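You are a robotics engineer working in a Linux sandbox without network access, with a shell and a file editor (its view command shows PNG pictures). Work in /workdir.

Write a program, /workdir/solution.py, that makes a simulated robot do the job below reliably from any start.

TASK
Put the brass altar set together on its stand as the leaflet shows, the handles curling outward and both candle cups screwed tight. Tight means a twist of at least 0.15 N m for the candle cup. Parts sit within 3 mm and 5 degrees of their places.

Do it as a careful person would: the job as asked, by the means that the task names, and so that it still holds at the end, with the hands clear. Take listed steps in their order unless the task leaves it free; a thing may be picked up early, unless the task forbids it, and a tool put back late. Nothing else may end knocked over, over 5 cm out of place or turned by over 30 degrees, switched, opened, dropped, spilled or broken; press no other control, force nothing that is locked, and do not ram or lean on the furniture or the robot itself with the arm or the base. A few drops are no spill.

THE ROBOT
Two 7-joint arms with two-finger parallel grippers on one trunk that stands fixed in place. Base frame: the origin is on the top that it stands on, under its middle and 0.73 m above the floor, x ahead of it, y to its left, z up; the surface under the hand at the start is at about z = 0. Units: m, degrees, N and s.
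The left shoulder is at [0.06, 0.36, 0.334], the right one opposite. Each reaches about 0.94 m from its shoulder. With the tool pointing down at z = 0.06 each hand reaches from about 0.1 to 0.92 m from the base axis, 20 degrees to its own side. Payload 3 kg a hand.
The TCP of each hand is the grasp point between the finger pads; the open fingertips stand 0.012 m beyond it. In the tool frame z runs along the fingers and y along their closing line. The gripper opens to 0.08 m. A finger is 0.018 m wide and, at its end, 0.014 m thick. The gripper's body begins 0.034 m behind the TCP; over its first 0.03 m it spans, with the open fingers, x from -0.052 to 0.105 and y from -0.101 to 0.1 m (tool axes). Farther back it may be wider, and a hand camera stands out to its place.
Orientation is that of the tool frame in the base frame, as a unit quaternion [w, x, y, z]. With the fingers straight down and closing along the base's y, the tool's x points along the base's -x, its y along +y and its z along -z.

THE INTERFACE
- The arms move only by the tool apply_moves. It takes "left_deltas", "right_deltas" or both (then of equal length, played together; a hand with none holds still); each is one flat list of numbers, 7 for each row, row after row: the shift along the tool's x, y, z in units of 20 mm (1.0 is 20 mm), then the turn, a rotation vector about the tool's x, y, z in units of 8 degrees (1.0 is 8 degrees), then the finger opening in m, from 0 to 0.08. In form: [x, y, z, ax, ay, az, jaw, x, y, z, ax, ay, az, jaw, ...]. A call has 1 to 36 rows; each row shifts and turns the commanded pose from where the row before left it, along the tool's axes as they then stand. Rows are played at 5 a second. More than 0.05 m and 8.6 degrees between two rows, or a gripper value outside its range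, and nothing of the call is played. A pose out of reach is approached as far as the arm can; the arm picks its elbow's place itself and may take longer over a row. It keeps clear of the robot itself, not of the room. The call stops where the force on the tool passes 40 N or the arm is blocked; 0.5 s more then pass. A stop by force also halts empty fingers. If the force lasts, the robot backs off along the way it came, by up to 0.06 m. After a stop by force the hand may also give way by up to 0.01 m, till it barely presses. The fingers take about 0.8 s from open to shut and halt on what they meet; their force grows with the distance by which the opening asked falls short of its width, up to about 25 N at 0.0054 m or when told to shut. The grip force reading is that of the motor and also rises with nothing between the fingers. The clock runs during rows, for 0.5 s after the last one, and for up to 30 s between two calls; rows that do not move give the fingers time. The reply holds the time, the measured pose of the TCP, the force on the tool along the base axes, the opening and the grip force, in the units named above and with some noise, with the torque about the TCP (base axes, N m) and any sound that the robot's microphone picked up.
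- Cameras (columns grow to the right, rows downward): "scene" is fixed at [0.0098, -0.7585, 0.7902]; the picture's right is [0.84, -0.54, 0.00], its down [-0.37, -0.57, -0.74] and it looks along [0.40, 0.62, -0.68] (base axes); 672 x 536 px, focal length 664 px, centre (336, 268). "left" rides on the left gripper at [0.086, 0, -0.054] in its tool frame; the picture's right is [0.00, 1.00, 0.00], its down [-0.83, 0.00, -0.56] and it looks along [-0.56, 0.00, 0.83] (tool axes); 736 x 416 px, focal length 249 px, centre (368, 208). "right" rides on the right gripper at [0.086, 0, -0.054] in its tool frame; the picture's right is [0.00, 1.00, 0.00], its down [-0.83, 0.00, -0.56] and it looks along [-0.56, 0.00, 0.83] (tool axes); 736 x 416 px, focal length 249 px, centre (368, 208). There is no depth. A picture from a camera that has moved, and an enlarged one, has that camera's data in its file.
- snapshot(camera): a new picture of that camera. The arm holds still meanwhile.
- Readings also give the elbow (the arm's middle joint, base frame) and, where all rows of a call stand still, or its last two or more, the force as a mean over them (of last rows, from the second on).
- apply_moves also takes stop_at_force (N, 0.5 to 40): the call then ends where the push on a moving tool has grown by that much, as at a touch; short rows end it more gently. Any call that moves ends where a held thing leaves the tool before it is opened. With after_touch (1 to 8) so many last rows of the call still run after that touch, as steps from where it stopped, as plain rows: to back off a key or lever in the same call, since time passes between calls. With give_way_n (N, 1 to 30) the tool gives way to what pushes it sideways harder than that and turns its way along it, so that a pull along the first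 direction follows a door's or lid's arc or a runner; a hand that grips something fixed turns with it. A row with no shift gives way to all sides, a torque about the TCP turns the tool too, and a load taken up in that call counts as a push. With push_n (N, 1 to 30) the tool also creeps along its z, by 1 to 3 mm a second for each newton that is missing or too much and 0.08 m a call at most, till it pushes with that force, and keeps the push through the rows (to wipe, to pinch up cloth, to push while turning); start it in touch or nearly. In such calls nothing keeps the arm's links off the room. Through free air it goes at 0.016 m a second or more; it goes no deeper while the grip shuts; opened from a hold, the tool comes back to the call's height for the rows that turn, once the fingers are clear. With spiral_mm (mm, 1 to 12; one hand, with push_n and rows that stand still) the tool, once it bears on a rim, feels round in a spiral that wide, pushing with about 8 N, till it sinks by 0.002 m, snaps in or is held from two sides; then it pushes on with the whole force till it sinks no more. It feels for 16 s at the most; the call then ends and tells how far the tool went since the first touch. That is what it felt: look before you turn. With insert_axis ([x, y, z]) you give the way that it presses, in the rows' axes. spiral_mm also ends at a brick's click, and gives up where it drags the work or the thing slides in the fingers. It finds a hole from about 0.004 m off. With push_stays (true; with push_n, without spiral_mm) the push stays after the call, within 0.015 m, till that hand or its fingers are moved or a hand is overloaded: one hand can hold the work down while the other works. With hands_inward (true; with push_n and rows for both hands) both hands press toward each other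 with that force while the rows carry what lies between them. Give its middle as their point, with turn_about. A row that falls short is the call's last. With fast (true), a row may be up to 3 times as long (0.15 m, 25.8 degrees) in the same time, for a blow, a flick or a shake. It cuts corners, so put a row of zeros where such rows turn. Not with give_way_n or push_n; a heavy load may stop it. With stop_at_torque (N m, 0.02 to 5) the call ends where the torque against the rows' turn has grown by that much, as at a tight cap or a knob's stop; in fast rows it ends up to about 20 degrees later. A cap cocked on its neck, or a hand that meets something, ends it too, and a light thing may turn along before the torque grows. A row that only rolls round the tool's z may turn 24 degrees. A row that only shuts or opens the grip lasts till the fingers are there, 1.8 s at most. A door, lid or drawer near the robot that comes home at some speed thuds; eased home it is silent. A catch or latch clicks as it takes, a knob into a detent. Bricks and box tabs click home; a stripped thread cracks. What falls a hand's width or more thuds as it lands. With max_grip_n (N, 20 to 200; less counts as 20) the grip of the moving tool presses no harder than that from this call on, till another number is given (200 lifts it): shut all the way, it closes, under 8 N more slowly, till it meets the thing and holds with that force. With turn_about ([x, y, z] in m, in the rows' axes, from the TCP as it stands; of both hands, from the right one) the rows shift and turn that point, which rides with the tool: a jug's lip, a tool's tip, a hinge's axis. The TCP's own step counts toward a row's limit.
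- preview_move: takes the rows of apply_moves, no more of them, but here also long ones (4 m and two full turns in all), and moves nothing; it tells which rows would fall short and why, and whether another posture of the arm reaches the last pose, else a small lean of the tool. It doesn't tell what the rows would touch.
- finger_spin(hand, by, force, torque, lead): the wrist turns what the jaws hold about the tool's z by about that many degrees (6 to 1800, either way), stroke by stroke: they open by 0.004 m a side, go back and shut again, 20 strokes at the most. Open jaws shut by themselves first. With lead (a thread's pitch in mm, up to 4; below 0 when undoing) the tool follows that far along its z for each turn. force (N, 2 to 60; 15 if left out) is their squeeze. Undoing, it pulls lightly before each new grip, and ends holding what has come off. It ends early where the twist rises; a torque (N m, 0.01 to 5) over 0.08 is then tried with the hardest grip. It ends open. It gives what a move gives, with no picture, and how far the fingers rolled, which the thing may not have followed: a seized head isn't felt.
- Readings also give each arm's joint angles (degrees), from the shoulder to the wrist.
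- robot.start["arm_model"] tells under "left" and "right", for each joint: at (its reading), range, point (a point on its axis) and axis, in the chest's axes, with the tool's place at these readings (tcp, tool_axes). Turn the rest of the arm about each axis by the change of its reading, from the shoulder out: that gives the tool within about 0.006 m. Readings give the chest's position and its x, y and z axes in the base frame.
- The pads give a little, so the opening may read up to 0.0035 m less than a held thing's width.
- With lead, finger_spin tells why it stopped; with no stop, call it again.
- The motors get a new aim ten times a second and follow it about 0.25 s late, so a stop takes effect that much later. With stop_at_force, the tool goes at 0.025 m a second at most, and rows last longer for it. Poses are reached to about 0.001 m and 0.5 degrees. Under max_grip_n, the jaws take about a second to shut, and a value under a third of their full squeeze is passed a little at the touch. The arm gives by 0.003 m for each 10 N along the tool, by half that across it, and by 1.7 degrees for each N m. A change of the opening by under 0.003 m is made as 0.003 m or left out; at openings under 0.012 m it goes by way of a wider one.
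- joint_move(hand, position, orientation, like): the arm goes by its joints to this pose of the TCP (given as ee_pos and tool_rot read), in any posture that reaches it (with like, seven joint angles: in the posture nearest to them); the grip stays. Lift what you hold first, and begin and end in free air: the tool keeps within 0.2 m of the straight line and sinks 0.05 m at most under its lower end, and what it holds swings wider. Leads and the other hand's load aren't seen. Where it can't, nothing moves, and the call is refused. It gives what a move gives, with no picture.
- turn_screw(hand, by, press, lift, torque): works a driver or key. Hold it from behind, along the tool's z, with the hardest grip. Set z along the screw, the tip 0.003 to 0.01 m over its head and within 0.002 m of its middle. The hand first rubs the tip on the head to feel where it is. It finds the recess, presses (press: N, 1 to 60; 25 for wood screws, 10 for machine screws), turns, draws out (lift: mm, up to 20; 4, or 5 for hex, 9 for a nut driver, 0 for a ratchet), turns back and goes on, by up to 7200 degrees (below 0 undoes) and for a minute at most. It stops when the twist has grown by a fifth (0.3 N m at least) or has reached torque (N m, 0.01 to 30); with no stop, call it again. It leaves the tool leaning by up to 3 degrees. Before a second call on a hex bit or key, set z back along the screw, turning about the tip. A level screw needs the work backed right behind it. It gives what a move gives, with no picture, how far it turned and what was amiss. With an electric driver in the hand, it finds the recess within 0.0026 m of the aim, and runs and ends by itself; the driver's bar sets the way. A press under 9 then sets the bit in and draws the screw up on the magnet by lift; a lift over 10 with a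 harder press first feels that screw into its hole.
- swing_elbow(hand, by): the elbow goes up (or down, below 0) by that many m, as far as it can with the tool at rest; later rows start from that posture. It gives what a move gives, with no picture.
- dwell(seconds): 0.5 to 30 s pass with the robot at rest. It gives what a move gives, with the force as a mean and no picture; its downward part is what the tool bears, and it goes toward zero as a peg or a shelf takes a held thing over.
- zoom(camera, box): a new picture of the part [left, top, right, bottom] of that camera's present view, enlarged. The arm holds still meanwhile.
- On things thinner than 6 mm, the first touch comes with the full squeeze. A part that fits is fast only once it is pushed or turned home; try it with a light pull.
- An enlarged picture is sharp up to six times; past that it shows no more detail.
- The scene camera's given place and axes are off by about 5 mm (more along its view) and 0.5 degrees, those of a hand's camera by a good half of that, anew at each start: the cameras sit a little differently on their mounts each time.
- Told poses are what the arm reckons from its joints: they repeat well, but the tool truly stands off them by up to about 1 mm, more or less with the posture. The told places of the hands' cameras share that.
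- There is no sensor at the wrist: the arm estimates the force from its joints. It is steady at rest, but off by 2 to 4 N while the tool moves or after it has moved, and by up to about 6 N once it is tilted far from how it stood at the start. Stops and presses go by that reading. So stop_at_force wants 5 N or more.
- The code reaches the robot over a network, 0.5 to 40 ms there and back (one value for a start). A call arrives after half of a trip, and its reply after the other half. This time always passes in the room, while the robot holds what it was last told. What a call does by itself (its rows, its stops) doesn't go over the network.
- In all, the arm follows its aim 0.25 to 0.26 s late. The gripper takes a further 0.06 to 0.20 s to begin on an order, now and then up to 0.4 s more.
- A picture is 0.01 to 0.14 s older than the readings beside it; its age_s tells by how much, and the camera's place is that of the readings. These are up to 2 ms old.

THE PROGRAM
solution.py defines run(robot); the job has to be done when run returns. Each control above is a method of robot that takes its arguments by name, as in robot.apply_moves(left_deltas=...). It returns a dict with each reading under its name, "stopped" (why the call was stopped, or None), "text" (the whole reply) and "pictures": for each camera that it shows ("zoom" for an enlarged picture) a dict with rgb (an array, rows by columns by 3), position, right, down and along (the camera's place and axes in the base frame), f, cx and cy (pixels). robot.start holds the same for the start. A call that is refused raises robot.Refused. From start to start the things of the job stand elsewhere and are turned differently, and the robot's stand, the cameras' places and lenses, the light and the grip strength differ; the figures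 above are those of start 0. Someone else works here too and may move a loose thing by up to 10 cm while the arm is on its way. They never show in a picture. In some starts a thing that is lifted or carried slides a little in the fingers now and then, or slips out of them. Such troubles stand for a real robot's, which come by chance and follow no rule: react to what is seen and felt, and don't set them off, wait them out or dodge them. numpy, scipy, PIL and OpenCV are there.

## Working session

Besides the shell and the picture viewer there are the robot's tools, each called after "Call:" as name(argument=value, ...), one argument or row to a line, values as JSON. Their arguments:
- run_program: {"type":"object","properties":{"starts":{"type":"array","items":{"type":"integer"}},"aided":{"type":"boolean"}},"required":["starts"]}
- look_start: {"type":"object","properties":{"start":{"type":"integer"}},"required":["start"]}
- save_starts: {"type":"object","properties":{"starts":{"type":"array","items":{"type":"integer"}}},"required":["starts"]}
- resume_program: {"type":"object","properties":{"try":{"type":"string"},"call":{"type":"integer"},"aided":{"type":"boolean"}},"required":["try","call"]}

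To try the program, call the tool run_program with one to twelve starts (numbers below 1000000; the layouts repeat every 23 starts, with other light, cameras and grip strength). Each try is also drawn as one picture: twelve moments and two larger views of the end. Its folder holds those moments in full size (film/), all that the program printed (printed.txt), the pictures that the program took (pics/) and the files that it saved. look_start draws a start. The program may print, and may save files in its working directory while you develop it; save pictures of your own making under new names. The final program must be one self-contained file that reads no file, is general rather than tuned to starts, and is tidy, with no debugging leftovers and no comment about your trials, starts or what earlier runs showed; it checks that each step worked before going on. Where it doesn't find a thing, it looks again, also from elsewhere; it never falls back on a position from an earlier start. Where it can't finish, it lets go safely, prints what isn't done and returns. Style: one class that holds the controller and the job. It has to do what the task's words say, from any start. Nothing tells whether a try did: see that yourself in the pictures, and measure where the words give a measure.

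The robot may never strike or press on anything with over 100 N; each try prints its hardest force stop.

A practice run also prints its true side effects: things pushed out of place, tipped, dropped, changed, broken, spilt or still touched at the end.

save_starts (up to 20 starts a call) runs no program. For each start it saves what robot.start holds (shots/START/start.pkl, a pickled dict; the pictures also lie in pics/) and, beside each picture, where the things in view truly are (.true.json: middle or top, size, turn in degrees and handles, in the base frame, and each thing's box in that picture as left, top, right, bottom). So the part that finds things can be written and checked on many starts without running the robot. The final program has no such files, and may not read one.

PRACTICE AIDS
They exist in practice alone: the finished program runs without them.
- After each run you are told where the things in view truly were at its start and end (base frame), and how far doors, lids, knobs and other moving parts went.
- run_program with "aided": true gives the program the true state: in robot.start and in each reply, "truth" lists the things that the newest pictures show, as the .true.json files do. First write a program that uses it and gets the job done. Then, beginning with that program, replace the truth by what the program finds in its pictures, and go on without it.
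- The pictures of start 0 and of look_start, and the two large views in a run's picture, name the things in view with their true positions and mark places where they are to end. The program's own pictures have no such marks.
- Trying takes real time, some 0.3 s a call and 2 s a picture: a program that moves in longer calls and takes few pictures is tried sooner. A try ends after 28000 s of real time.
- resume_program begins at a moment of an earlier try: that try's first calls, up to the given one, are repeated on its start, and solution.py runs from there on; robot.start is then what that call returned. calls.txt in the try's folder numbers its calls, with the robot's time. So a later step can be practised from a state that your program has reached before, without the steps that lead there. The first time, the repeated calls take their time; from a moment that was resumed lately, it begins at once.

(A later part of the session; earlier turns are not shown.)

```bash
cd /workdir && cat src/50_find.py
```

```text
    # ------------------------------------------------------------ finding things

    @staticmethod
    def grid(centre, half, step):
        """Points of a level grid about a centre; its rows run along y and its columns along x."""
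        xs, ys = (step * np.arange(-round(h / step), round(h / step) + 1) for h in half)
        return centre + np.stack(np.broadcast_arrays(xs[None], ys[:, None], 0.0), -1)

    def flatten(self, view, image, grid, hidden):
        """An image laid onto a grid, and where on the grid it is not hidden."""
        pixels = self.project(view, grid)[0]
        return self.sample(image, pixels), self.sample(hidden, pixels, 255) < 64

    def find_board(self, views):
        """The pose of the felt board, with its origin 34.5 mm short of the felt's middle, or None."""
        grid = self.grid((0.4, 0, BOARD), (0.35, 0.8), 0.002)
        votes = np.zeros((2, *grid.shape[:2]))
        for view in views:
            felt, seen = self.flatten(view, (view["red"] < -0.08).astype(np.float32), grid, self.cover(view, [], 1.0))
            votes += felt * seen, seen
        felt = ndimage.binary_opening(votes[0] > 0.5 * votes[1] + 0.01, iterations=2)
        labels, count = ndimage.label(felt)
        if not count:
            return None
        points = grid[labels == 1 + np.bincount(labels[felt] - 1).argmax()][:, :2]
        centre, size, angle = cv2.minAreaRect(points.astype(np.float32))
        if np.abs(np.sort(size) - (0.309, 0.86)).max() > 0.025:
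            return None
        return shift(*centre, BOARD) @ turn(Z, (angle + 45) % 90 - 45) @ shift(-0.0345, 0, 0)

    def find_leaflet(self, views):
        """The pose of the leaflet that leans behind the board, from the bright edges of its face."""
        behind = self.board @ shift(0.305, 0, -BOARD)
        face = self.grid((0.15, 0, 0), (0.08, 0.36), 0.002)
        steps = np.zeros(len(face))
        for view in views:
            light, seen = self.flatten(view, np.log(view["rgb"][..., 2] + 20), carry(behind @ FACE, face),
                                       self.cover(view, [], 1.0))
            step = ndimage.correlate1d(np.where(seen, light, np.nan), [-1, -1, -1, 0, 1, 1, 1], axis=0)
            steps += np.nan_to_num(step).sum(1)
        width = round(0.42 / 0.002)
        offset = face[(steps[:-width] - steps[width:]).argmax(), 0, 1] + 0.21
        return behind @ shift(0, offset, 0)

    @staticmethod
    def colour(view, kind):
        """How much each pixel looks like a part of this kind, from 0 to 1."""
        if kind == "candle":
            return np.clip((view["red"] - 0.33) / 0.15, 0, 1)
        return np.clip((view["yellow"] - 0.002 * np.maximum(view["rgb"][..., 2] - 70, 0) - 0.27) / 0.2, 0, 1)

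    @staticmethod
    def hits(view, frame, low, high, rounding=0.001):
        """The mask of the pixels that look at a rectangle with rounded corners in the x-y plane of a frame."""
        camera = inverse(frame) @ view["pose"]
        rows, columns = np.indices(view["red"].shape, np.float32)
        rays = np.dstack([columns - view["centre"][0], rows - view["centre"][1], np.full_like(rows, view["f"])])
        rays = rays @ camera[:3, :3].T
        reach = -camera[2, 3] / (rays[..., 2:] + 1e-9)
        points = camera[:2, 3] + rays[..., :2] * reach
        beyond = points - np.clip(points, np.add(low, rounding), np.subtract(high, rounding))
        return (np.linalg.norm(beyond, axis=2) < rounding) & (reach[..., 0] > 0)

    def blind(self, view, known):
        """The mask of where a view can't show a loose part: off the table, at known things and behind the robot."""
        mask = self.cover(view, known, 1.0)
        mask[~self.hits(view, self.board @ shift(0, 0, -BOARD), *TABLE, 0.1)] = 255
        mask[self.hits(view, self.leaflet["pose"] @ FACE, (0, -0.21), (0.31, 0.21))] = 255
        return widen(mask)

    def spots(self, views, kinds):
        """Points on the table at which the views agree on the colour of these kinds, the largest patch first."""
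        level = self.grid((0.08, 0, 0), (0.31, 0.59), 0.003)
        grid = carry(self.board, np.array([level + z * Z for z in (-0.008, 0.003, 0.015, 0.03, 0.045)]))
        votes = np.zeros((2, *grid.shape[:3]))
        for view in views:
            tint = widen(np.max([self.colour(view, kind) for kind in kinds], 0), 1)
            tint, seen = self.flatten(view, tint, grid.reshape(-1, *level.shape[1:]), view["blind"])
            votes += np.reshape([tint * seen, seen], votes.shape)
        filled = (votes[0] > 0.75 * votes[1]) & (votes[1] > 1.5)
        labels, count = ndimage.label(filled.any(0), np.ones((3, 3)))
        patches = sorted((grid[filled & (labels == i + 1)] for i in range(count)), key=len, reverse=True)
        return [patch.mean(0) for patch in patches if len(patch) > 12]

    def best_views(self, views, point, most=5):
        """The sharpest views of a point that look at it from different sides."""
        rated = []
        for view in views:
            pixels, depth = self.project(view, self.grid(point, (0.02, 0.02), 0.01))
            clear = (self.sample(view["blind"], pixels, 255) < 64).mean()
            if clear > 0.5:
                rated.append((depth.mean() / view["f"] / clear, unit(view["pose"][:3, 3] - point), view))
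        chosen = []
        for _, side, view in sorted(rated, key=lambda entry: entry[0]):
            if side[2] > 0.4 and all(side @ other < 0.965 for other, _ in chosen):
                chosen.append((side, view))
        return [view for _, view in chosen[:most]]

    def guesses(self, kind, point, views, reach):
        """For each way to turn a part: how well its silhouette suits the views near a point, and at which pose."""
        step, solid = 0.0015, SOLIDS[kind]
        half = round((1.3 * np.linalg.norm(solid["half"]) + 0.012) / step)
        span = round(reach / step)
        places = self.grid(np.r_[point[:2], BOARD - 0.001], [span * step] * 2, step)
        barred = np.zeros((3, *places.shape[:2]), bool)
        barred[0] = outside("board", carry(inverse(self.board), places)) > 0.025
        barred[1] = (np.abs(carry(inverse(self.board), places)[..., :2] - (0.04, 0)) < (0.135, 0.405)).all(2)
        barred[2] = kind == "stand" or outside("plinth", carry(inverse(self.stand["pose"]), places)) > 0.01
        levels = {}
        found = []
        for turned in attitudes(kind):
            centred = turned @ shift(-solid["middle"])
            height = round(BOARD - lowest(kind, centred) + (PROFILES[kind][0][1] / 1000 if kind == "stand" else 0), 3)
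            centre = np.r_[point[:2], height]
            if height not in levels:
                grid = self.grid(centre, [(half + span) * step] * 2, step)
                flats = [self.flatten(view, self.colour(view, kind), grid, view["blind"]) for view in views]
                levels[height] = [((2 * tint - 1) * seen).astype(np.float32) for tint, seen in flats]
            scores = np.zeros((3, 2 * span + 1, 2 * span + 1))
            for view, flat in zip(views, levels[height]):
                eye = view["pose"][:3, 3] - centre
                shadow = np.zeros((2 * half + 1,) * 2, np.uint8)
                for piece in SHAPES[kind]:
                    corners = carry(centred, piece[::2] if len(piece) > 8 else piece)
                    cast = eye[:2] + (corners[:, :2] - eye[:2]) * eye[2] / np.maximum(eye[2] - corners[:, 2:], 0.02)
                    cv2.fillConvexPoly(shadow, cv2.convexHull((8 * (cast / step + half)).astype(np.int32)), 1, shift=3)
                fringe = widen(shadow) - shadow
                score = cv2.matchTemplate(flat, np.float32(shadow - 0.7 * fringe), cv2.TM_CCORR) * unit(eye)[2]
                for i, drop in enumerate((0, BOARD, -PLINTH)):
                    scores[i] += ndimage.shift(score, -eye[1::-1] * drop / eye[2] / step, order=0)
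            scores[barred] = -np.inf
            i, row, column = np.unravel_index(scores.argmax(), scores.shape)
            place = centre + (step * (column - span), step * (row - span), (0, -BOARD, PLINTH)[i])
            found.append((scores.max(), kind, shift(place) @ centred))
        return sorted(found, key=lambda guess: -guess[0])

    def filling(self, kind, pose, views):
        """The areas (m2) of a part's silhouettes: what has its colour, what is in sight, and all of them."""
        areas = np.full(3, 1e-9)
        for view in views:
            inside = self.paint(view, kind, pose) > 0
            seen = inside & (view["blind"] == 0)
            pixel_size = self.project(view, pose[:3, 3])[1] / view["f"]
            areas += np.array([self.colour(view, kind)[seen].sum(), seen.sum(), inside.sum()]) * pixel_size ** 2
        return areas

    def likelihood(self, kind, pose):
        """How well a pose agrees with a part at rest, from 0.5 if it is sunk into the board or the table to 1."""
        points = carry(pose, SOLIDS[kind]["skin"])
        gap = min(points[:, 2].min(), *(outside(thing["kind"], carry(inverse(thing["pose"]), points)).min()
                                        for thing in self.things if thing["kind"] in ("board", "plinth")))
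        return np.interp(gap, (-0.005, -0.0025, 0.004, 0.007), (0.5, 1, 1, 0.8))

    def trial(self, kind, pose, views):
        """The fit of a guess, with the share of it that is in sight, how much of that has its colour, and its worth."""
        prepared = self.prepare(views, dict(kind=kind, pose=pose, hand=None))
        found = self.fit(kind, pose, prepared, (0.004, 0.004, 0.004, 15, 15, 15), reach=0.004)
        found = self.fit(kind, found["pose"], prepared, (0.003, 0.003, 0.003, 10, 10, 10), reach=0.002)
        filled, seen, whole = self.filling(kind, found["pose"], views)
        worth = (2 * filled - seen) * (0.3 + found["match"]) * self.likelihood(kind, found["pose"])
        self.tried.append((-worth, "%s%.0f %.0f/%.2f/%.2f" % (kind, lean(found["pose"]), (2 * filled - seen) * 1e6 / 2.25, found["match"], seen / whole)))
        return dict(found, kind=kind, sight=seen / whole, fill=filled / seen, worth=worth)

    def identify(self, kinds, point, views, reach=0.035, expected=()):
        """The part that best explains what the views show at a point, with the measures of its fit."""
        guesses = [guess for kind in kinds for guess in self.guesses(kind, point, views, reach)[:4]]
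        guesses.sort(key=lambda guess: -guess[0])
        self.tried = []
        fits = [self.trial(kind, pose, views) for i, (score, kind, pose) in enumerate(guesses[:7])
                if not i or score > 0.7 * guesses[0][0]]
        fits += [self.trial(thing["kind"], thing["pose"], views) for thing in expected]
        best = max(fits, key=lambda found: found["worth"])
        if best["match"] < 0.45 < min(best["fill"], best["sight"]):
            fits += [self.trial(kind, pose, views) for score, kind, pose in guesses[7:] if score > 0.6 * guesses[0][0]]
            best = max(fits, key=lambda found: found["worth"])
        if best["match"] < 0.5 < best["fill"] or best["kind"] == "censer" and lean(best["pose"]) > 15:
            middle = SOLIDS[best["kind"]]["middle"]
            fits += [self.trial(best["kind"], best["pose"] @ about(middle, turn(axis, angle)), views)
                     for axis in (X, Y, Z) for angle in (-20, 20)]
        self.tried = [text for _, text in sorted(self.tried)]
        return max(fits, key=lambda found: found["worth"])

    def visit(self, hand, point, bearing, dip, distance):
        """Brings a camera to look at a point about so; tells whether it got there."""
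        ways = [(turned, steeper, farther, roll) for turned in (0, 20, -20, 40, -40) for steeper in (0, 12)
                for farther in (0, 0.06) for roll in (0, 180)]
        goals = [self.aim(point, bearing + turned, min(90, dip + steeper), distance + farther, roll)
                 for turned, steeper, farther, roll in ways]
        return self.work_with(hand) and self.reach(hand, goals, np.abs(ways) @ (0.015, 0.03, 6, 0)) is not None

    def close_views(self, point, size, dips=(88, 52, 52), hands=None, turned=0):
        """Enlarged views of a point from several sides."""
        views = []
        hands = hands or sorted(HANDS, key=lambda hand: np.linalg.norm(self.arms[hand]["points"][0] - point)
                                - 0.35 * (hand == self.working))
        for hand in hands:
            first = heading(point - self.arms[hand]["points"][0]) + turned + self.rng.uniform(-15, 15)
            for bearing in first + np.array([0, 55, -55, 180, 120, -120]):
                if len(views) < len(dips) and self.visit(hand, point, bearing, dips[len(views)], 0.24):
                    views.append(self.photo(hand, [point], size))
        return views

    def place_room(self, views):
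        """Notes the board, the furniture and the leaflet as views show them; tells whether they show the board."""
        board = self.find_board(views)
        if board is None:
            return False
        self.things = [thing for thing in self.things if thing["kind"] not in ("board", "furniture", "leaflet")]
        self.board = self.add("board", board)["pose"]
        self.add("furniture", board)
        self.leaflet = self.add("leaflet", self.find_leaflet(views))
        return True

    def find_room(self):
        """Finds the board from high above, and so what stands around it."""
        self.add("mast", np.eye(4))
        unknown = self.add("unknown", shift(0.35, 0, 0.3))
        for hand in HANDS:
            self.slide(hand, shift(0, 0, max(0.02, 0.42 - self.tool(hand)[2, 3])) @ self.tool(hand), stride=0.04)
        views = []
        for x, dip in ((0.38, 88), (0.3, 70), (0.48, 70)):
            for hand, y in (("left", 0.08), ("left", 0.42), ("right", -0.08), ("right", -0.42)):
                if self.visit(hand, (x, y, 0), 0, dip, 0.46):
                    views.append(self.photo(hand))
            if self.place_room(views):
                unknown["pose"] = self.board @ shift(-0.05, 0, 0.15)
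                return views
        return None

    def find_stand(self, views):
        """The pose of the stand near the board's middle, or None."""
        point = self.board[:3, 3] + 0.04 * Z
        for view in views:
            view["blind"] = self.blind(view, [])
        views = self.best_views(views, point)
        found = self.identify(["stand"], point, views, reach=0.12) if views else None
        return tidy("stand", found["pose"]) if found and found["fill"] > 0.6 else None

    def calibrate(self, hand):
        """Measures how a camera sits on its hand from views of the stand; gives the wide views taken meanwhile."""
        wide, close = [], []
        for bearing, dip in ((0, 88), (180, 55), (0, 50), (90, 55), (-90, 55)):
            if self.visit(hand, self.stand["pose"][:3, 3] + 0.04 * Z, bearing, dip, 0.28):
                wide.append(self.photo(hand))
                close.append(self.photo(hand, self.skin(self.stand), 0.03))
        found = self.fit("stand", self.stand["pose"], self.prepare(close, self.stand), (0.01, 0.01, 0.003, 0.3, 0.3, 3),
                         reach=0.006, calibrate=True)
        self.note("calibrated", hand, len(close), "%.2f" % found["match"], found["pose"][:3, 3], found["mount"][:3, 3] * 1000)
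        if len(close) < 3 or found["match"] < 0.65:
            return None
        self.mount[hand] = self.mount[hand] @ found["mount"]
        self.move_stand(tidy("stand", found["pose"]) @ inverse(self.stand["pose"]))
        return wide

    def side_views(self, hand, turned=0):
        """Wide views of the table on a hand's side of the stand."""
        side = 1 if hand == "left" else -1
        point = carry(self.board, np.array([(0.08, side * 0.36, 0.02)]))[0]
        return [self.photo(hand) for bearing, dip in ((0, 88), (0, 55), (side * 90, 55), (180, 60))
                if self.visit(hand, point, bearing + turned, dip, 0.32)]

    def survey(self):
        """Finds the board, the stand and the parts; tells whether the first two were found."""
        views = self.find_room()
        if views is None:
            return False
        for hand in ("right", "left"):
            for attempt in range(3):
                if attempt or self.stand is None:
                    self.relocate_stand(views if not attempt else None)
                wide = self.calibrate(hand) if self.stand else None
                if wide:
                    break
            else:
                return False
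            views += wide + self.side_views(hand)
        self.things = [thing for thing in self.things if thing["kind"] != "unknown"]
        self.take_stock(views)
        return True

    def move_stand(self, move):
        """Moves the stand and all that sits on it in the robot's picture of the room."""
        for thing in (self.stand, self.stand["holder"], *(thing for thing in self.things if thing["side"] is not None)):
            thing["pose"] = move @ thing["pose"]

    def relocate_stand(self, views=None):
        """Finds the stand, from new views unless some are given."""
        point = self.board[:3, 3] + 0.04 * Z
        views = views or [self.photo(self.working) for bearing, dip in ((0, 88), (0, 60), (180, 65))
                          if self.visit(self.working, point, bearing + self.rng.uniform(-30, 30), dip, 0.4)]
        pose = self.find_stand(views)
        if pose is not None and self.stand is None:
            self.stand = self.add("stand", pose)
        elif pose is not None:
            self.move_stand(pose @ inverse(self.stand["pose"]))

    def missing(self):
        return [kind for kind, count in PARTS.items() if sum(thing["kind"] == kind for thing in self.things) < count]

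    def take_stock(self, views):
        """Notes the missing parts that wide views show, and looks more closely at those that aren't clear."""
        for view in views:
            view["pose"] = view["tool"] @ self.mount[view["hand"]]
        self.place_room(views)
        for view in views:
            view["blind"] = self.blind(view, self.things)
        for family in (["candle"], [kind for kind in PARTS if kind != "candle"]):
            kinds = [kind for kind in family if kind in self.missing()]
            done = []
            while kinds and len(done) < 14:
                points = [point for point in self.spots(views, kinds) if self.best_views(views, point)
                          and all(np.linalg.norm(point - other) > 0.02 for other in done)]
                if not points:
                    break
                done.append(points[0])
                chosen = self.best_views(views, points[0])
                found = self.identify(kinds, points[0], chosen)
                self.note("spot", points[0].round(3), found["kind"], "%.2f %.2f" % (found["match"], found["fill"]), len(chosen), *self.tried[:3])
                thing = self.add(found["kind"], tidy(found["kind"], found["pose"]))
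                thing["doubtful"] = found["match"] < 0.45 or found["sight"] < 0.55 or len(chosen) < 3
                for view in views:
                    view["blind"] |= widen(self.paint(view, thing["kind"], thing["pose"]))
        self.settle_doubts()
        for kind, count in PARTS.items():
            if sum(thing["kind"] == kind for thing in self.things) > count:
                for thing in self.loose(kind):
                    self.inspect(thing)

    def settle_doubts(self):
        for thing in self.loose(*PARTS):
            if thing["doubtful"]:
                self.inspect(thing)

    def loose(self, *kinds):
        """The parts of these kinds that are neither held nor seated."""
        return [thing for thing in self.things
                if thing["kind"] in kinds and thing["side"] is None and not thing["hand"]]

    def search(self):
        """Looks over the table for the parts that are missing, again and from elsewhere if need be."""
        for turned in (0, 45, -45):
            views = []
            for hand in sorted(HANDS, key=lambda hand: hand != self.working):
                if self.missing():
                    views += [self.photo(hand) for bearing, dip in ((0, 88), (0, 60), (180, 60))
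                              if self.visit(hand, self.board[:3, 3] + 0.05 * X, bearing + turned, dip, 0.38)]
                    views += self.side_views(hand, turned)
                    self.audit(views)
                    self.settle_doubts()
                    self.take_stock(views)
        self.lost = self.missing()

    def audit(self, views):
        """Doubts loose parts that views don't show in their places, once a place; tells whether any is in doubt."""
        fixed = [thing for thing in self.things
                 if thing["kind"] in WOODEN or thing["side"] is not None or thing["hand"]]
        views = [dict(view, blind=self.blind(view, fixed)) for view in views]
        for thing in self.loose(*PARTS):
            point = self.middle(thing)
            filled, seen, _ = self.filling(thing["kind"], thing["pose"], self.best_views(views, point, 3))
            if seen > 2e-4 and filled < 0.25 * seen and all(np.linalg.norm(point - old) > 0.01 for old in self.alarms):
                self.note("gone", thing["kind"], point, filled / seen)
                self.alarms.append(point)
                thing["doubtful"] = True
        return any(thing["doubtful"] for thing in self.things)

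    def inspect(self, thing):
        """Looks closely at a loose part and notes it anew; gives it, or None where no part is seen there."""
        thing["doubtful"] = True
        kinds = [kind for kind, count in PARTS.items() if (kind == "candle") == (thing["kind"] == "candle")
                 and sum(other["kind"] == kind and other["side"] is not None for other in self.things) < count]
        point, views, found = self.middle(thing), [], dict(match=0, count=0, fill=0, sight=0)
        for turned in (0, 90, -90):
            size = 0.1 if turned or thing["kind"] == "censer" else 0.07
            views = views[-3:] + self.close_views(point, size, turned=turned)
            for view in views:
                view["blind"] = self.blind(view, self.others(thing, thing["holder"]))
            if len(views) > 1:
                found = self.identify(kinds, point, views, expected=[thing])
                self.note("inspect", thing["kind"], point.round(3), len(views), found["kind"], "%.2f %.2f" % (found["match"], found["fill"]), found["pose"][:3, 3], "lean %.1f" % lean(found["pose"]), *self.tried[:3])
                if found["match"] > 0.5 and found["sight"] > 0.4 or found["fill"] < 0.4 or found["sight"] < 0.15:
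                    break
                point = self.middle(found)
        self.forget(thing)
        outlined = found["match"] > 0.65 and found["count"] > 40
        if found["match"] < 0.3 or found["fill"] < 0.6 or found["sight"] < 0.3 and not outlined:
            return None
        return self.add(found["kind"], tidy(found["kind"], found["pose"]))
```

```bash
cd /workdir && cat src/10_head.py src/70_job.py
```

```text
"""Assembles the brass altar set on its stand with two arms and their hand cameras."""
from itertools import product

import cv2
import numpy as np
from scipy import ndimage
from scipy.spatial import ConvexHull
from scipy.spatial.transform import Rotation

X, Y, Z = np.eye(3)
HANDS = ("left", "right")
OPEN = 0.08


# ---------------------------------------------------------------- geometry
# A pose is a 4 x 4 matrix. Lengths are in m and angles in degrees.

def unit(v):
    v = np.asarray(v, float)
    return v / np.linalg.norm(v, axis=-1, keepdims=True)


def turn(axis, degrees):
    """The pose that turns about an axis through the origin."""
    pose = np.eye(4)
    pose[:3, :3] = Rotation.from_rotvec(unit(axis) * np.radians(degrees)).as_matrix()
    return pose


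def shift(x, y=None, z=None):
    pose = np.eye(4)
    pose[:3, 3] = x if y is None else (x, y, z)
    return pose


def nudge(step):
    """The pose of a small step: a shift, then a rotation vector in radians."""
    pose = shift(step[:3])
    pose[:3, :3] = Rotation.from_rotvec(step[3:6]).as_matrix()
    return pose


def inverse(pose):
    return np.linalg.inv(pose)


def carry(pose, points):
    """Points moved by one pose, or by each of a stack of poses."""
    return points @ np.swapaxes(pose[..., :3, :3], -1, -2) + pose[..., None, :3, 3]


def apart(a, b):
    """The distance and the angle between two poses."""
    cosine = (np.trace(a[:3, :3].T @ b[:3, :3]) - 1) / 2
    return np.linalg.norm(a[:3, 3] - b[:3, 3]), np.degrees(np.arccos(np.clip(cosine, -1, 1)))


def lean(pose):
    """The angle between a pose's z and the vertical."""
    return np.degrees(np.arccos(np.clip(pose[2, 2], -1, 1)))


def heading(v):
    return np.degrees(np.arctan2(v[1], v[0]))


def about(point, move):
    """The same move, with its turn about a point."""
    return shift(point) @ move @ shift(-np.asarray(point))


def widen(mask, pixels=2):
    return cv2.dilate(mask, np.ones((2 * pixels + 1,) * 2, np.uint8))


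DOWN = turn(Y, 180)
MOUNT = np.array([[0, -0.8262, -0.5634, 0.086], [1, 0, 0, 0], [0, -0.5634, 0.8262, -0.054], [0, 0, 0, 1]])
MOUNT[:3, :3] = Rotation.from_matrix(MOUNT[:3, :3]).as_matrix()


def hand_balls(opening):
    """Balls (x, y, z, radius) that fill the hand, in the tool frame; the fingers' come first."""
    balls = []
    for side in (-1, 1):
        inner = opening / 2
        balls += [(x, side * (inner + y), z, 0.004) for x in (-0.0055, 0.0055) for y in (0.004, 0.0105)
                  for z in (-0.002, 0.0085)]
        balls += [(x, side * (inner + y), z, 0.007) for x in (-0.004, 0.004)
                  for y, z in ((0.013, -0.012), (0.018, -0.021), (0.019, -0.031))]
    balls += [(x, y, -0.042, 0.007) for x in (-0.013, 0.013) for y in np.linspace(-0.094, 0.094, 15)]
    balls += [(0, y, -0.058, 0.023) for y in np.linspace(-0.081, 0.081, 9)]
    balls += [(0, y, -0.088, 0.031) for y in np.linspace(-0.075, 0.075, 6)]
    balls += [(-0.047, y, z, 0.007) for y in (-0.015, 0, 0.015) for z in (-0.051, -0.078)]
    balls += [(-0.04, 0, -0.064, 0.017), (0.094, 0, -0.066, 0.018), (0.065, 0, -0.08, 0.01), (0.045, 0, -0.088, 0.01)]
    balls += [(0.096, y, -0.053, 0.005) for y in (-0.009, 0.009)]
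    balls += [(0, 0, -0.14, 0.052), (0, 0.058, -0.13, 0.036), (0, -0.085, -0.112, 0.024), (0, 0, -0.19, 0.055),
              (0, 0, -0.23, 0.055)]
    return np.array(balls)


FINGER_BALLS = 28
BODY_EDGE, PINCH = np.array([(0.023, 0, -0.033)]), (0, 0, 0.003)

    # ------------------------------------------------------------ the job

    def seated(self, kind, side):
        """The part of a kind that sits in the middle or on that side, or None; the stand itself is there too."""
        return next((thing for thing in self.things if thing["kind"] == kind and
                     (thing["side"] in (0, side) or kind == "stand")), None)

    def seat(self, kind, side):
        """The pose in which a part belongs."""
        base, height = SEATS[kind][:2]
        place = turn(Z, 90 - 90 * side) @ shift(0, EAR_Y, 0) if kind == "handle" else shift(0, side * ROD_Y, 0)
        return self.seated(base, side)["pose"] @ place @ shift(0, 0, height)

    def take_aim(self, kind, side, views):
        """Corrects the stand's place by what views show next to a seat; tells whether they agree with some place."""
        agree = True
        for mark in (self.seated(name, side) for name in SEATS[kind][3]):
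            found = self.measure(mark, views, (0.002, 0.002, 0.001, 0.1, 0.1, 0.5))
            if found["count"] > 40 and found["match"] > 0.55 or found["count"] > 30 and found["match"] > 0.9:
                before, pose = mark["pose"], self.upright(mark, found["pose"])
                move = pose @ inverse(before) if mark is self.stand else shift((pose - before)[:3, 3])
                if mark["side"]:
                    far_rod = self.seat("stem", -side)[:3, 3]
                    swing = heading(side * (pose[:3, 3] - far_rod)) - heading(side * (before[:3, 3] - far_rod))
                    move = about(pose[:3, 3], turn(Z, swing)) @ move
                self.move_stand(move)
                mark["pose"] = pose
                return True
            agree &= found["count"] <= 40
        return agree

    def push_home(self, thing, goal):
        """Lowers a held part into its seat, feeling for the way in if it lands on a rim; tells whether it sits."""
        hand, depth = thing["hand"], SEATS[thing["kind"]][2]
        tool = goal @ inverse(thing["grip"])
        self.creep(hand, tool, np.outer(depth + np.array([0.015, 0.008, 0.003]), Z), 10)
        height, felt = self.tool(hand)[2, 3] - tool[2, 3], False
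        home = np.clip(0.15 * depth, 0.0025, 0.0045)
        for _ in range(7):
            start, before = self.tool(hand), height
            end, stride = (0.006, 0.004) if height > 0.015 else (-0.007, 0.0025)
            stopped = self.slide(hand, shift(0, 0, end - height) @ start, stride=stride, stop_at_force=10)
            height = self.tool(hand)[2, 3] - tool[2, 3]
            self.show(hand, "pressed %s miss %s" % (((self.tool(hand) - tool)[:3, 3] * 1000).round(1), self.miss.round(1)))
            if not self.holds(hand) or height < (home if stopped else 0):
                return self.holds(hand) and bool(stopped) and height > -0.003
            if before - height < 0.001:
                if felt or height > depth + 0.006:
                    self.bumps += not felt
                    break
                self.play(hand, [np.zeros(6)] * 3, push_n=9, spiral_mm=2.5, insert_axis=(-start[2, :3]).tolist())
                self.show(hand, "spiral %s %s" % ((self.tool(hand) - tool)[:3, 3] * 1000, self.state["text"].split("]]")[-1].replace("\n", " ")))
                height, felt = self.tool(hand)[2, 3] - tool[2, 3], True
                if height < home:
                    return self.holds(hand) and height > -0.003
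        return False

    def put_on(self, thing, side, way_up):
        """Sets a held part on its seat and lets go; tells whether it did."""
        hand, kind = thing["hand"], thing["kind"]
        rise, looked = SEATS[kind][2] + 0.025, False
        for _ in range(5):
            seat = self.seat(kind, side)
            goal, opening = self.carry_to(thing, seat @ way_up, rise, kind in ROUND)
            if goal is None:
                return False
            points = self.skin(self.seated(SEATS[kind][3][0], side))
            points = points[np.linalg.norm((points - seat[:3, 3])[:, :2], axis=1) < (0.1 if side else 0.2)]
            view = self.photo(hand, np.r_[self.skin(thing), points])
            if not self.measure_grip(thing, view):
                continue
            if not self.take_aim(kind, side, [view]) and not looked:
                views = self.close_views(seat[:3, 3], 0.15 if kind == "censer" else 0.06, (30, 30, 45), [hand])
                looked = bool(views) and self.take_aim(kind, side, views)
                self.note("looked", looked, len(views))
                if not looked:
                    self.relocate_stand()
                continue
            goal = self.seat(kind, side) @ inverse(seat) @ goal
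            if self.push_home(thing, goal):
                self.let_go(thing, opening)
                return True
            above = (goal @ inverse(thing["grip"]) - self.tool(hand))[2, 3] + rise
            self.slide(hand, shift(0, 0, above) @ self.tool(hand), stride=0.01)
            if not self.holds(hand):
                return False
            if self.over_felt(thing):
                self.measure_grip(thing, self.photo(hand, self.skin(thing)))
            looked = False
        return False

    def check_seat(self, thing, side, felt=True):
        """Looks whether a part is in its place, askew there or gone, and notes which. If it was felt to sit there,
        it is taken to be there unless the pictures show otherwise."""
        kind, hand = thing["kind"], self.working
        seat = self.seat(kind, side)
        released = thing["pose"]
        thing.update(pose=seat, side=side)

        def in_place(pose):
            offset, slack = (pose - seat)[:3, 3], 2 if kind == "cup" else 1
            return (np.linalg.norm(offset[:2]) < 0.004 and abs(offset[2]) < 0.0025 * slack
                    and (lean(pose) if kind in ROUND else apart(pose, seat)[1]) < 5 * slack)

        found = self.measure(thing, [self.photo(hand, self.skin(thing))], (0.0015, 0.0015, 0.001, 1, 1, 2))
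        if found["count"] < 60 or found["match"] < 0.65 or not in_place(found["pose"]):
            views = self.close_views(self.middle(thing), 0.07, (35, 45, 45), [hand])
            found = self.measure(thing, views, (0.0015, 0.0015, 0.001, 1, 1, 2))
            for view in views:
                view["blind"] = self.blind(view, self.others(thing))
            thing["doubtful"] = True
            self.tried = []
            rise = shift(0, 0, min(SEATS[kind][2], 0.015) / 2)
            poses = [released, rise @ seat, rise @ rise @ seat]
            if kind == "cup":
                poses += [seat @ turn(Z, angle) @ shift(0.016, 0, -0.003) for angle in ALL_ROUND[::2]]
            other = max((self.trial(kind, pose, views) for pose in poses),
                        key=lambda trial: trial["match"] * min(trial["count"], 60))
            filled, seen, _ = self.filling(kind, seat, views)
            thing["doubtful"] = False
            self.note("askew?", "%.2f" % other["match"], other["count"], (other["pose"] - seat)[:3, 3] * 1000, "lean %.1f" % lean(other["pose"]), "fill %.2f" % (filled / seen))
            if other["match"] > max(0.55, found["match"] + 0.15) and other["count"] > 40:
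                found = other
                if not in_place(found["pose"]):
                    thing.update(pose=found["pose"], side=None)
            elif found["match"] < 0.45 and (filled < 0.55 * seen - 1e-6 or not felt):
                self.note("not there", kind)
                self.forget(thing)
                return False
        if thing["side"] is not None and found["match"] > 0.6 and in_place(found["pose"]):
            thing["pose"] = self.upright(thing, found["pose"])
        self.note("seat", kind, thing["side"], (thing["pose"] - seat)[:3, 3] * 1000, "lean %.1f" % lean(found["pose"]))
        return thing["side"] is not None

    def bring(self, thing, side):
        """Takes a part to its seat or a step toward it; tells whether there was a way to try.

        A pan that lies upside down goes onto its rod as it is, since only there can a hand take it from the side.
        """
        if self.under_leaflet(thing["kind"], thing["pose"]) and self.pull_clear(thing):
            return True
        over = thing["kind"] == "pan" and lean(thing["pose"]) > 90 and thing["pose"][2, 3] < ROD_TOP / 2
        way_up = FLIPPED if over else UPRIGHT
        seat = self.seat(thing["kind"], side) @ way_up
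        way = self.plan(thing, seat)
        if way is None:
            return self.pull_clear(thing)
        station, pose, grips = way
        if self.take(thing, station, grips):
            hand = thing["hand"]
            if pose is seat and self.put_on(thing, side, way_up):
                if not over:
                    self.check_seat(thing, side)
            elif self.holds(hand):
                self.put_aside(thing, [] if pose is seat else [pose])
        return True

    def fit_part(self, kind, side):
        """Brings a part of this kind to its seat; tells whether it sits there."""
        self.failures, self.alarms = [], []
        passed = 0
        for _ in range(12):
            if self.seated(kind, side) or self.bumps > MOST_BUMPS:
                break
            self.settle_doubts()
            seat = self.seat(kind, side)
            if self.missing() != self.lost or not self.loose(kind):
                if kind in self.missing() and self.check_seat(self.add(kind, seat), side, felt=False):
                    break
                self.search()
            candidates = sorted(self.loose(kind), key=lambda thing: np.linalg.norm(self.middle(thing) - seat[:3, 3]))
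            if passed >= len(candidates):
                break
            thing = self.inspect(candidates[passed])
            if thing is not None and thing["kind"] == kind and not self.audit([self.photo(self.working)]):
                passed += not self.bring(thing, side)
        return self.seated(kind, side) is not None

    def spin(self, hand, degrees):
        """Turns a cup with the fingers till it is tight or has turned so far; tells whether it came tight."""
        way, to_go = float(np.sign(degrees)), abs(degrees)
        while to_go > 10:
            reply = self.call("finger_spin", hand=hand, by=way * min(to_go, 1800), force=15, torque=TWIST,
                              lead=way * PITCH)
            self.show(hand, "spun %s " % reply.get("fingers rolled") + reply["text"].split("]]")[-1].replace("\n", " "))
            if reply["stopped"]:
                return "torque asked for" in reply["stopped"]
            to_go -= max(abs(reply["fingers rolled"]), 90)
        return False

    def tighten(self, side):
        """Screws down the cup that stands on a rod; tells whether it is home and tight."""
        cup = self.seated("cup", side)
        home = self.stand["pose"] @ shift(0, side * ROD_Y, CUP_HOME)
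        cocked = False
        for _ in range(3):
            station = self.station(cup, cup["pose"], 0.05, GRIPS["cup"]["styles"] == 0)
            ways = [way[1:] for way in self.best_grips("cup", station, station) if np.isfinite(way[0])]
            chosen = self.approach(cup, station, ways)
            if chosen is None:
                if self.check_seat(cup, side):
                    continue
                return False
            hand, number = chosen
            if cocked:
                self.spin(hand, -400)
            tight = self.spin(hand, 2800)
            self.set_jaw(hand, station["openings"][number])
            self.slide(hand, self.tool(hand) @ STANDOFF, stride=0.012)
            cup["pose"] = shift(0, 0, 0.0015) @ home
            views = self.close_views(self.middle(cup), 0.04, (20, 25), [hand])
            found = self.measure(cup, views, (0.002, 0.002, 0.003, 2, 2, 2))
            high = found["match"] > 0.6 and found["pose"][2, 3] > home[2, 3] + 0.002
            if tight and not high:
                cup["pose"] = home
                return True
            cocked = tight
        return False

    def assemble(self, steps):
        """Works through the steps in their order, taking each off the list once it is done."""
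        while steps:
            kind, side = steps[0]
            self.note("=======", kind, side)
            if not any(self.fit_part(kind, side) and (kind != "cup" or self.tighten(side)) for _ in range(2)):
                return
            steps.pop(0)

    def upset(self):
        """The steps of the loosely fitted parts on top that no longer sit in their places."""
        self.note("======= review")
        return [(kind, side) for kind, side in STEPS if kind in ("handle", "lid", "candle")
                and not self.check_seat(self.seated(kind, side), side)]

    def run(self):
        steps = list(STEPS)
        try:
            if self.survey():
                self.assemble(steps)
            if not steps:
                steps = self.upset()
                self.assemble(steps)
        except self.robot.Refused as refusal:
            print("A move was refused:", refusal)
        for hand in HANDS:
            if self.holds(hand):
                self.put_aside(self.load[hand])
        for hand in HANDS:
            self.work_with(hand)
        names = [{1: "left ", 0: "", -1: "right "}[side] + kind for kind, side in steps]
        print("Not done: " + ", ".join(names) if names else "The altar set is assembled.")
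```

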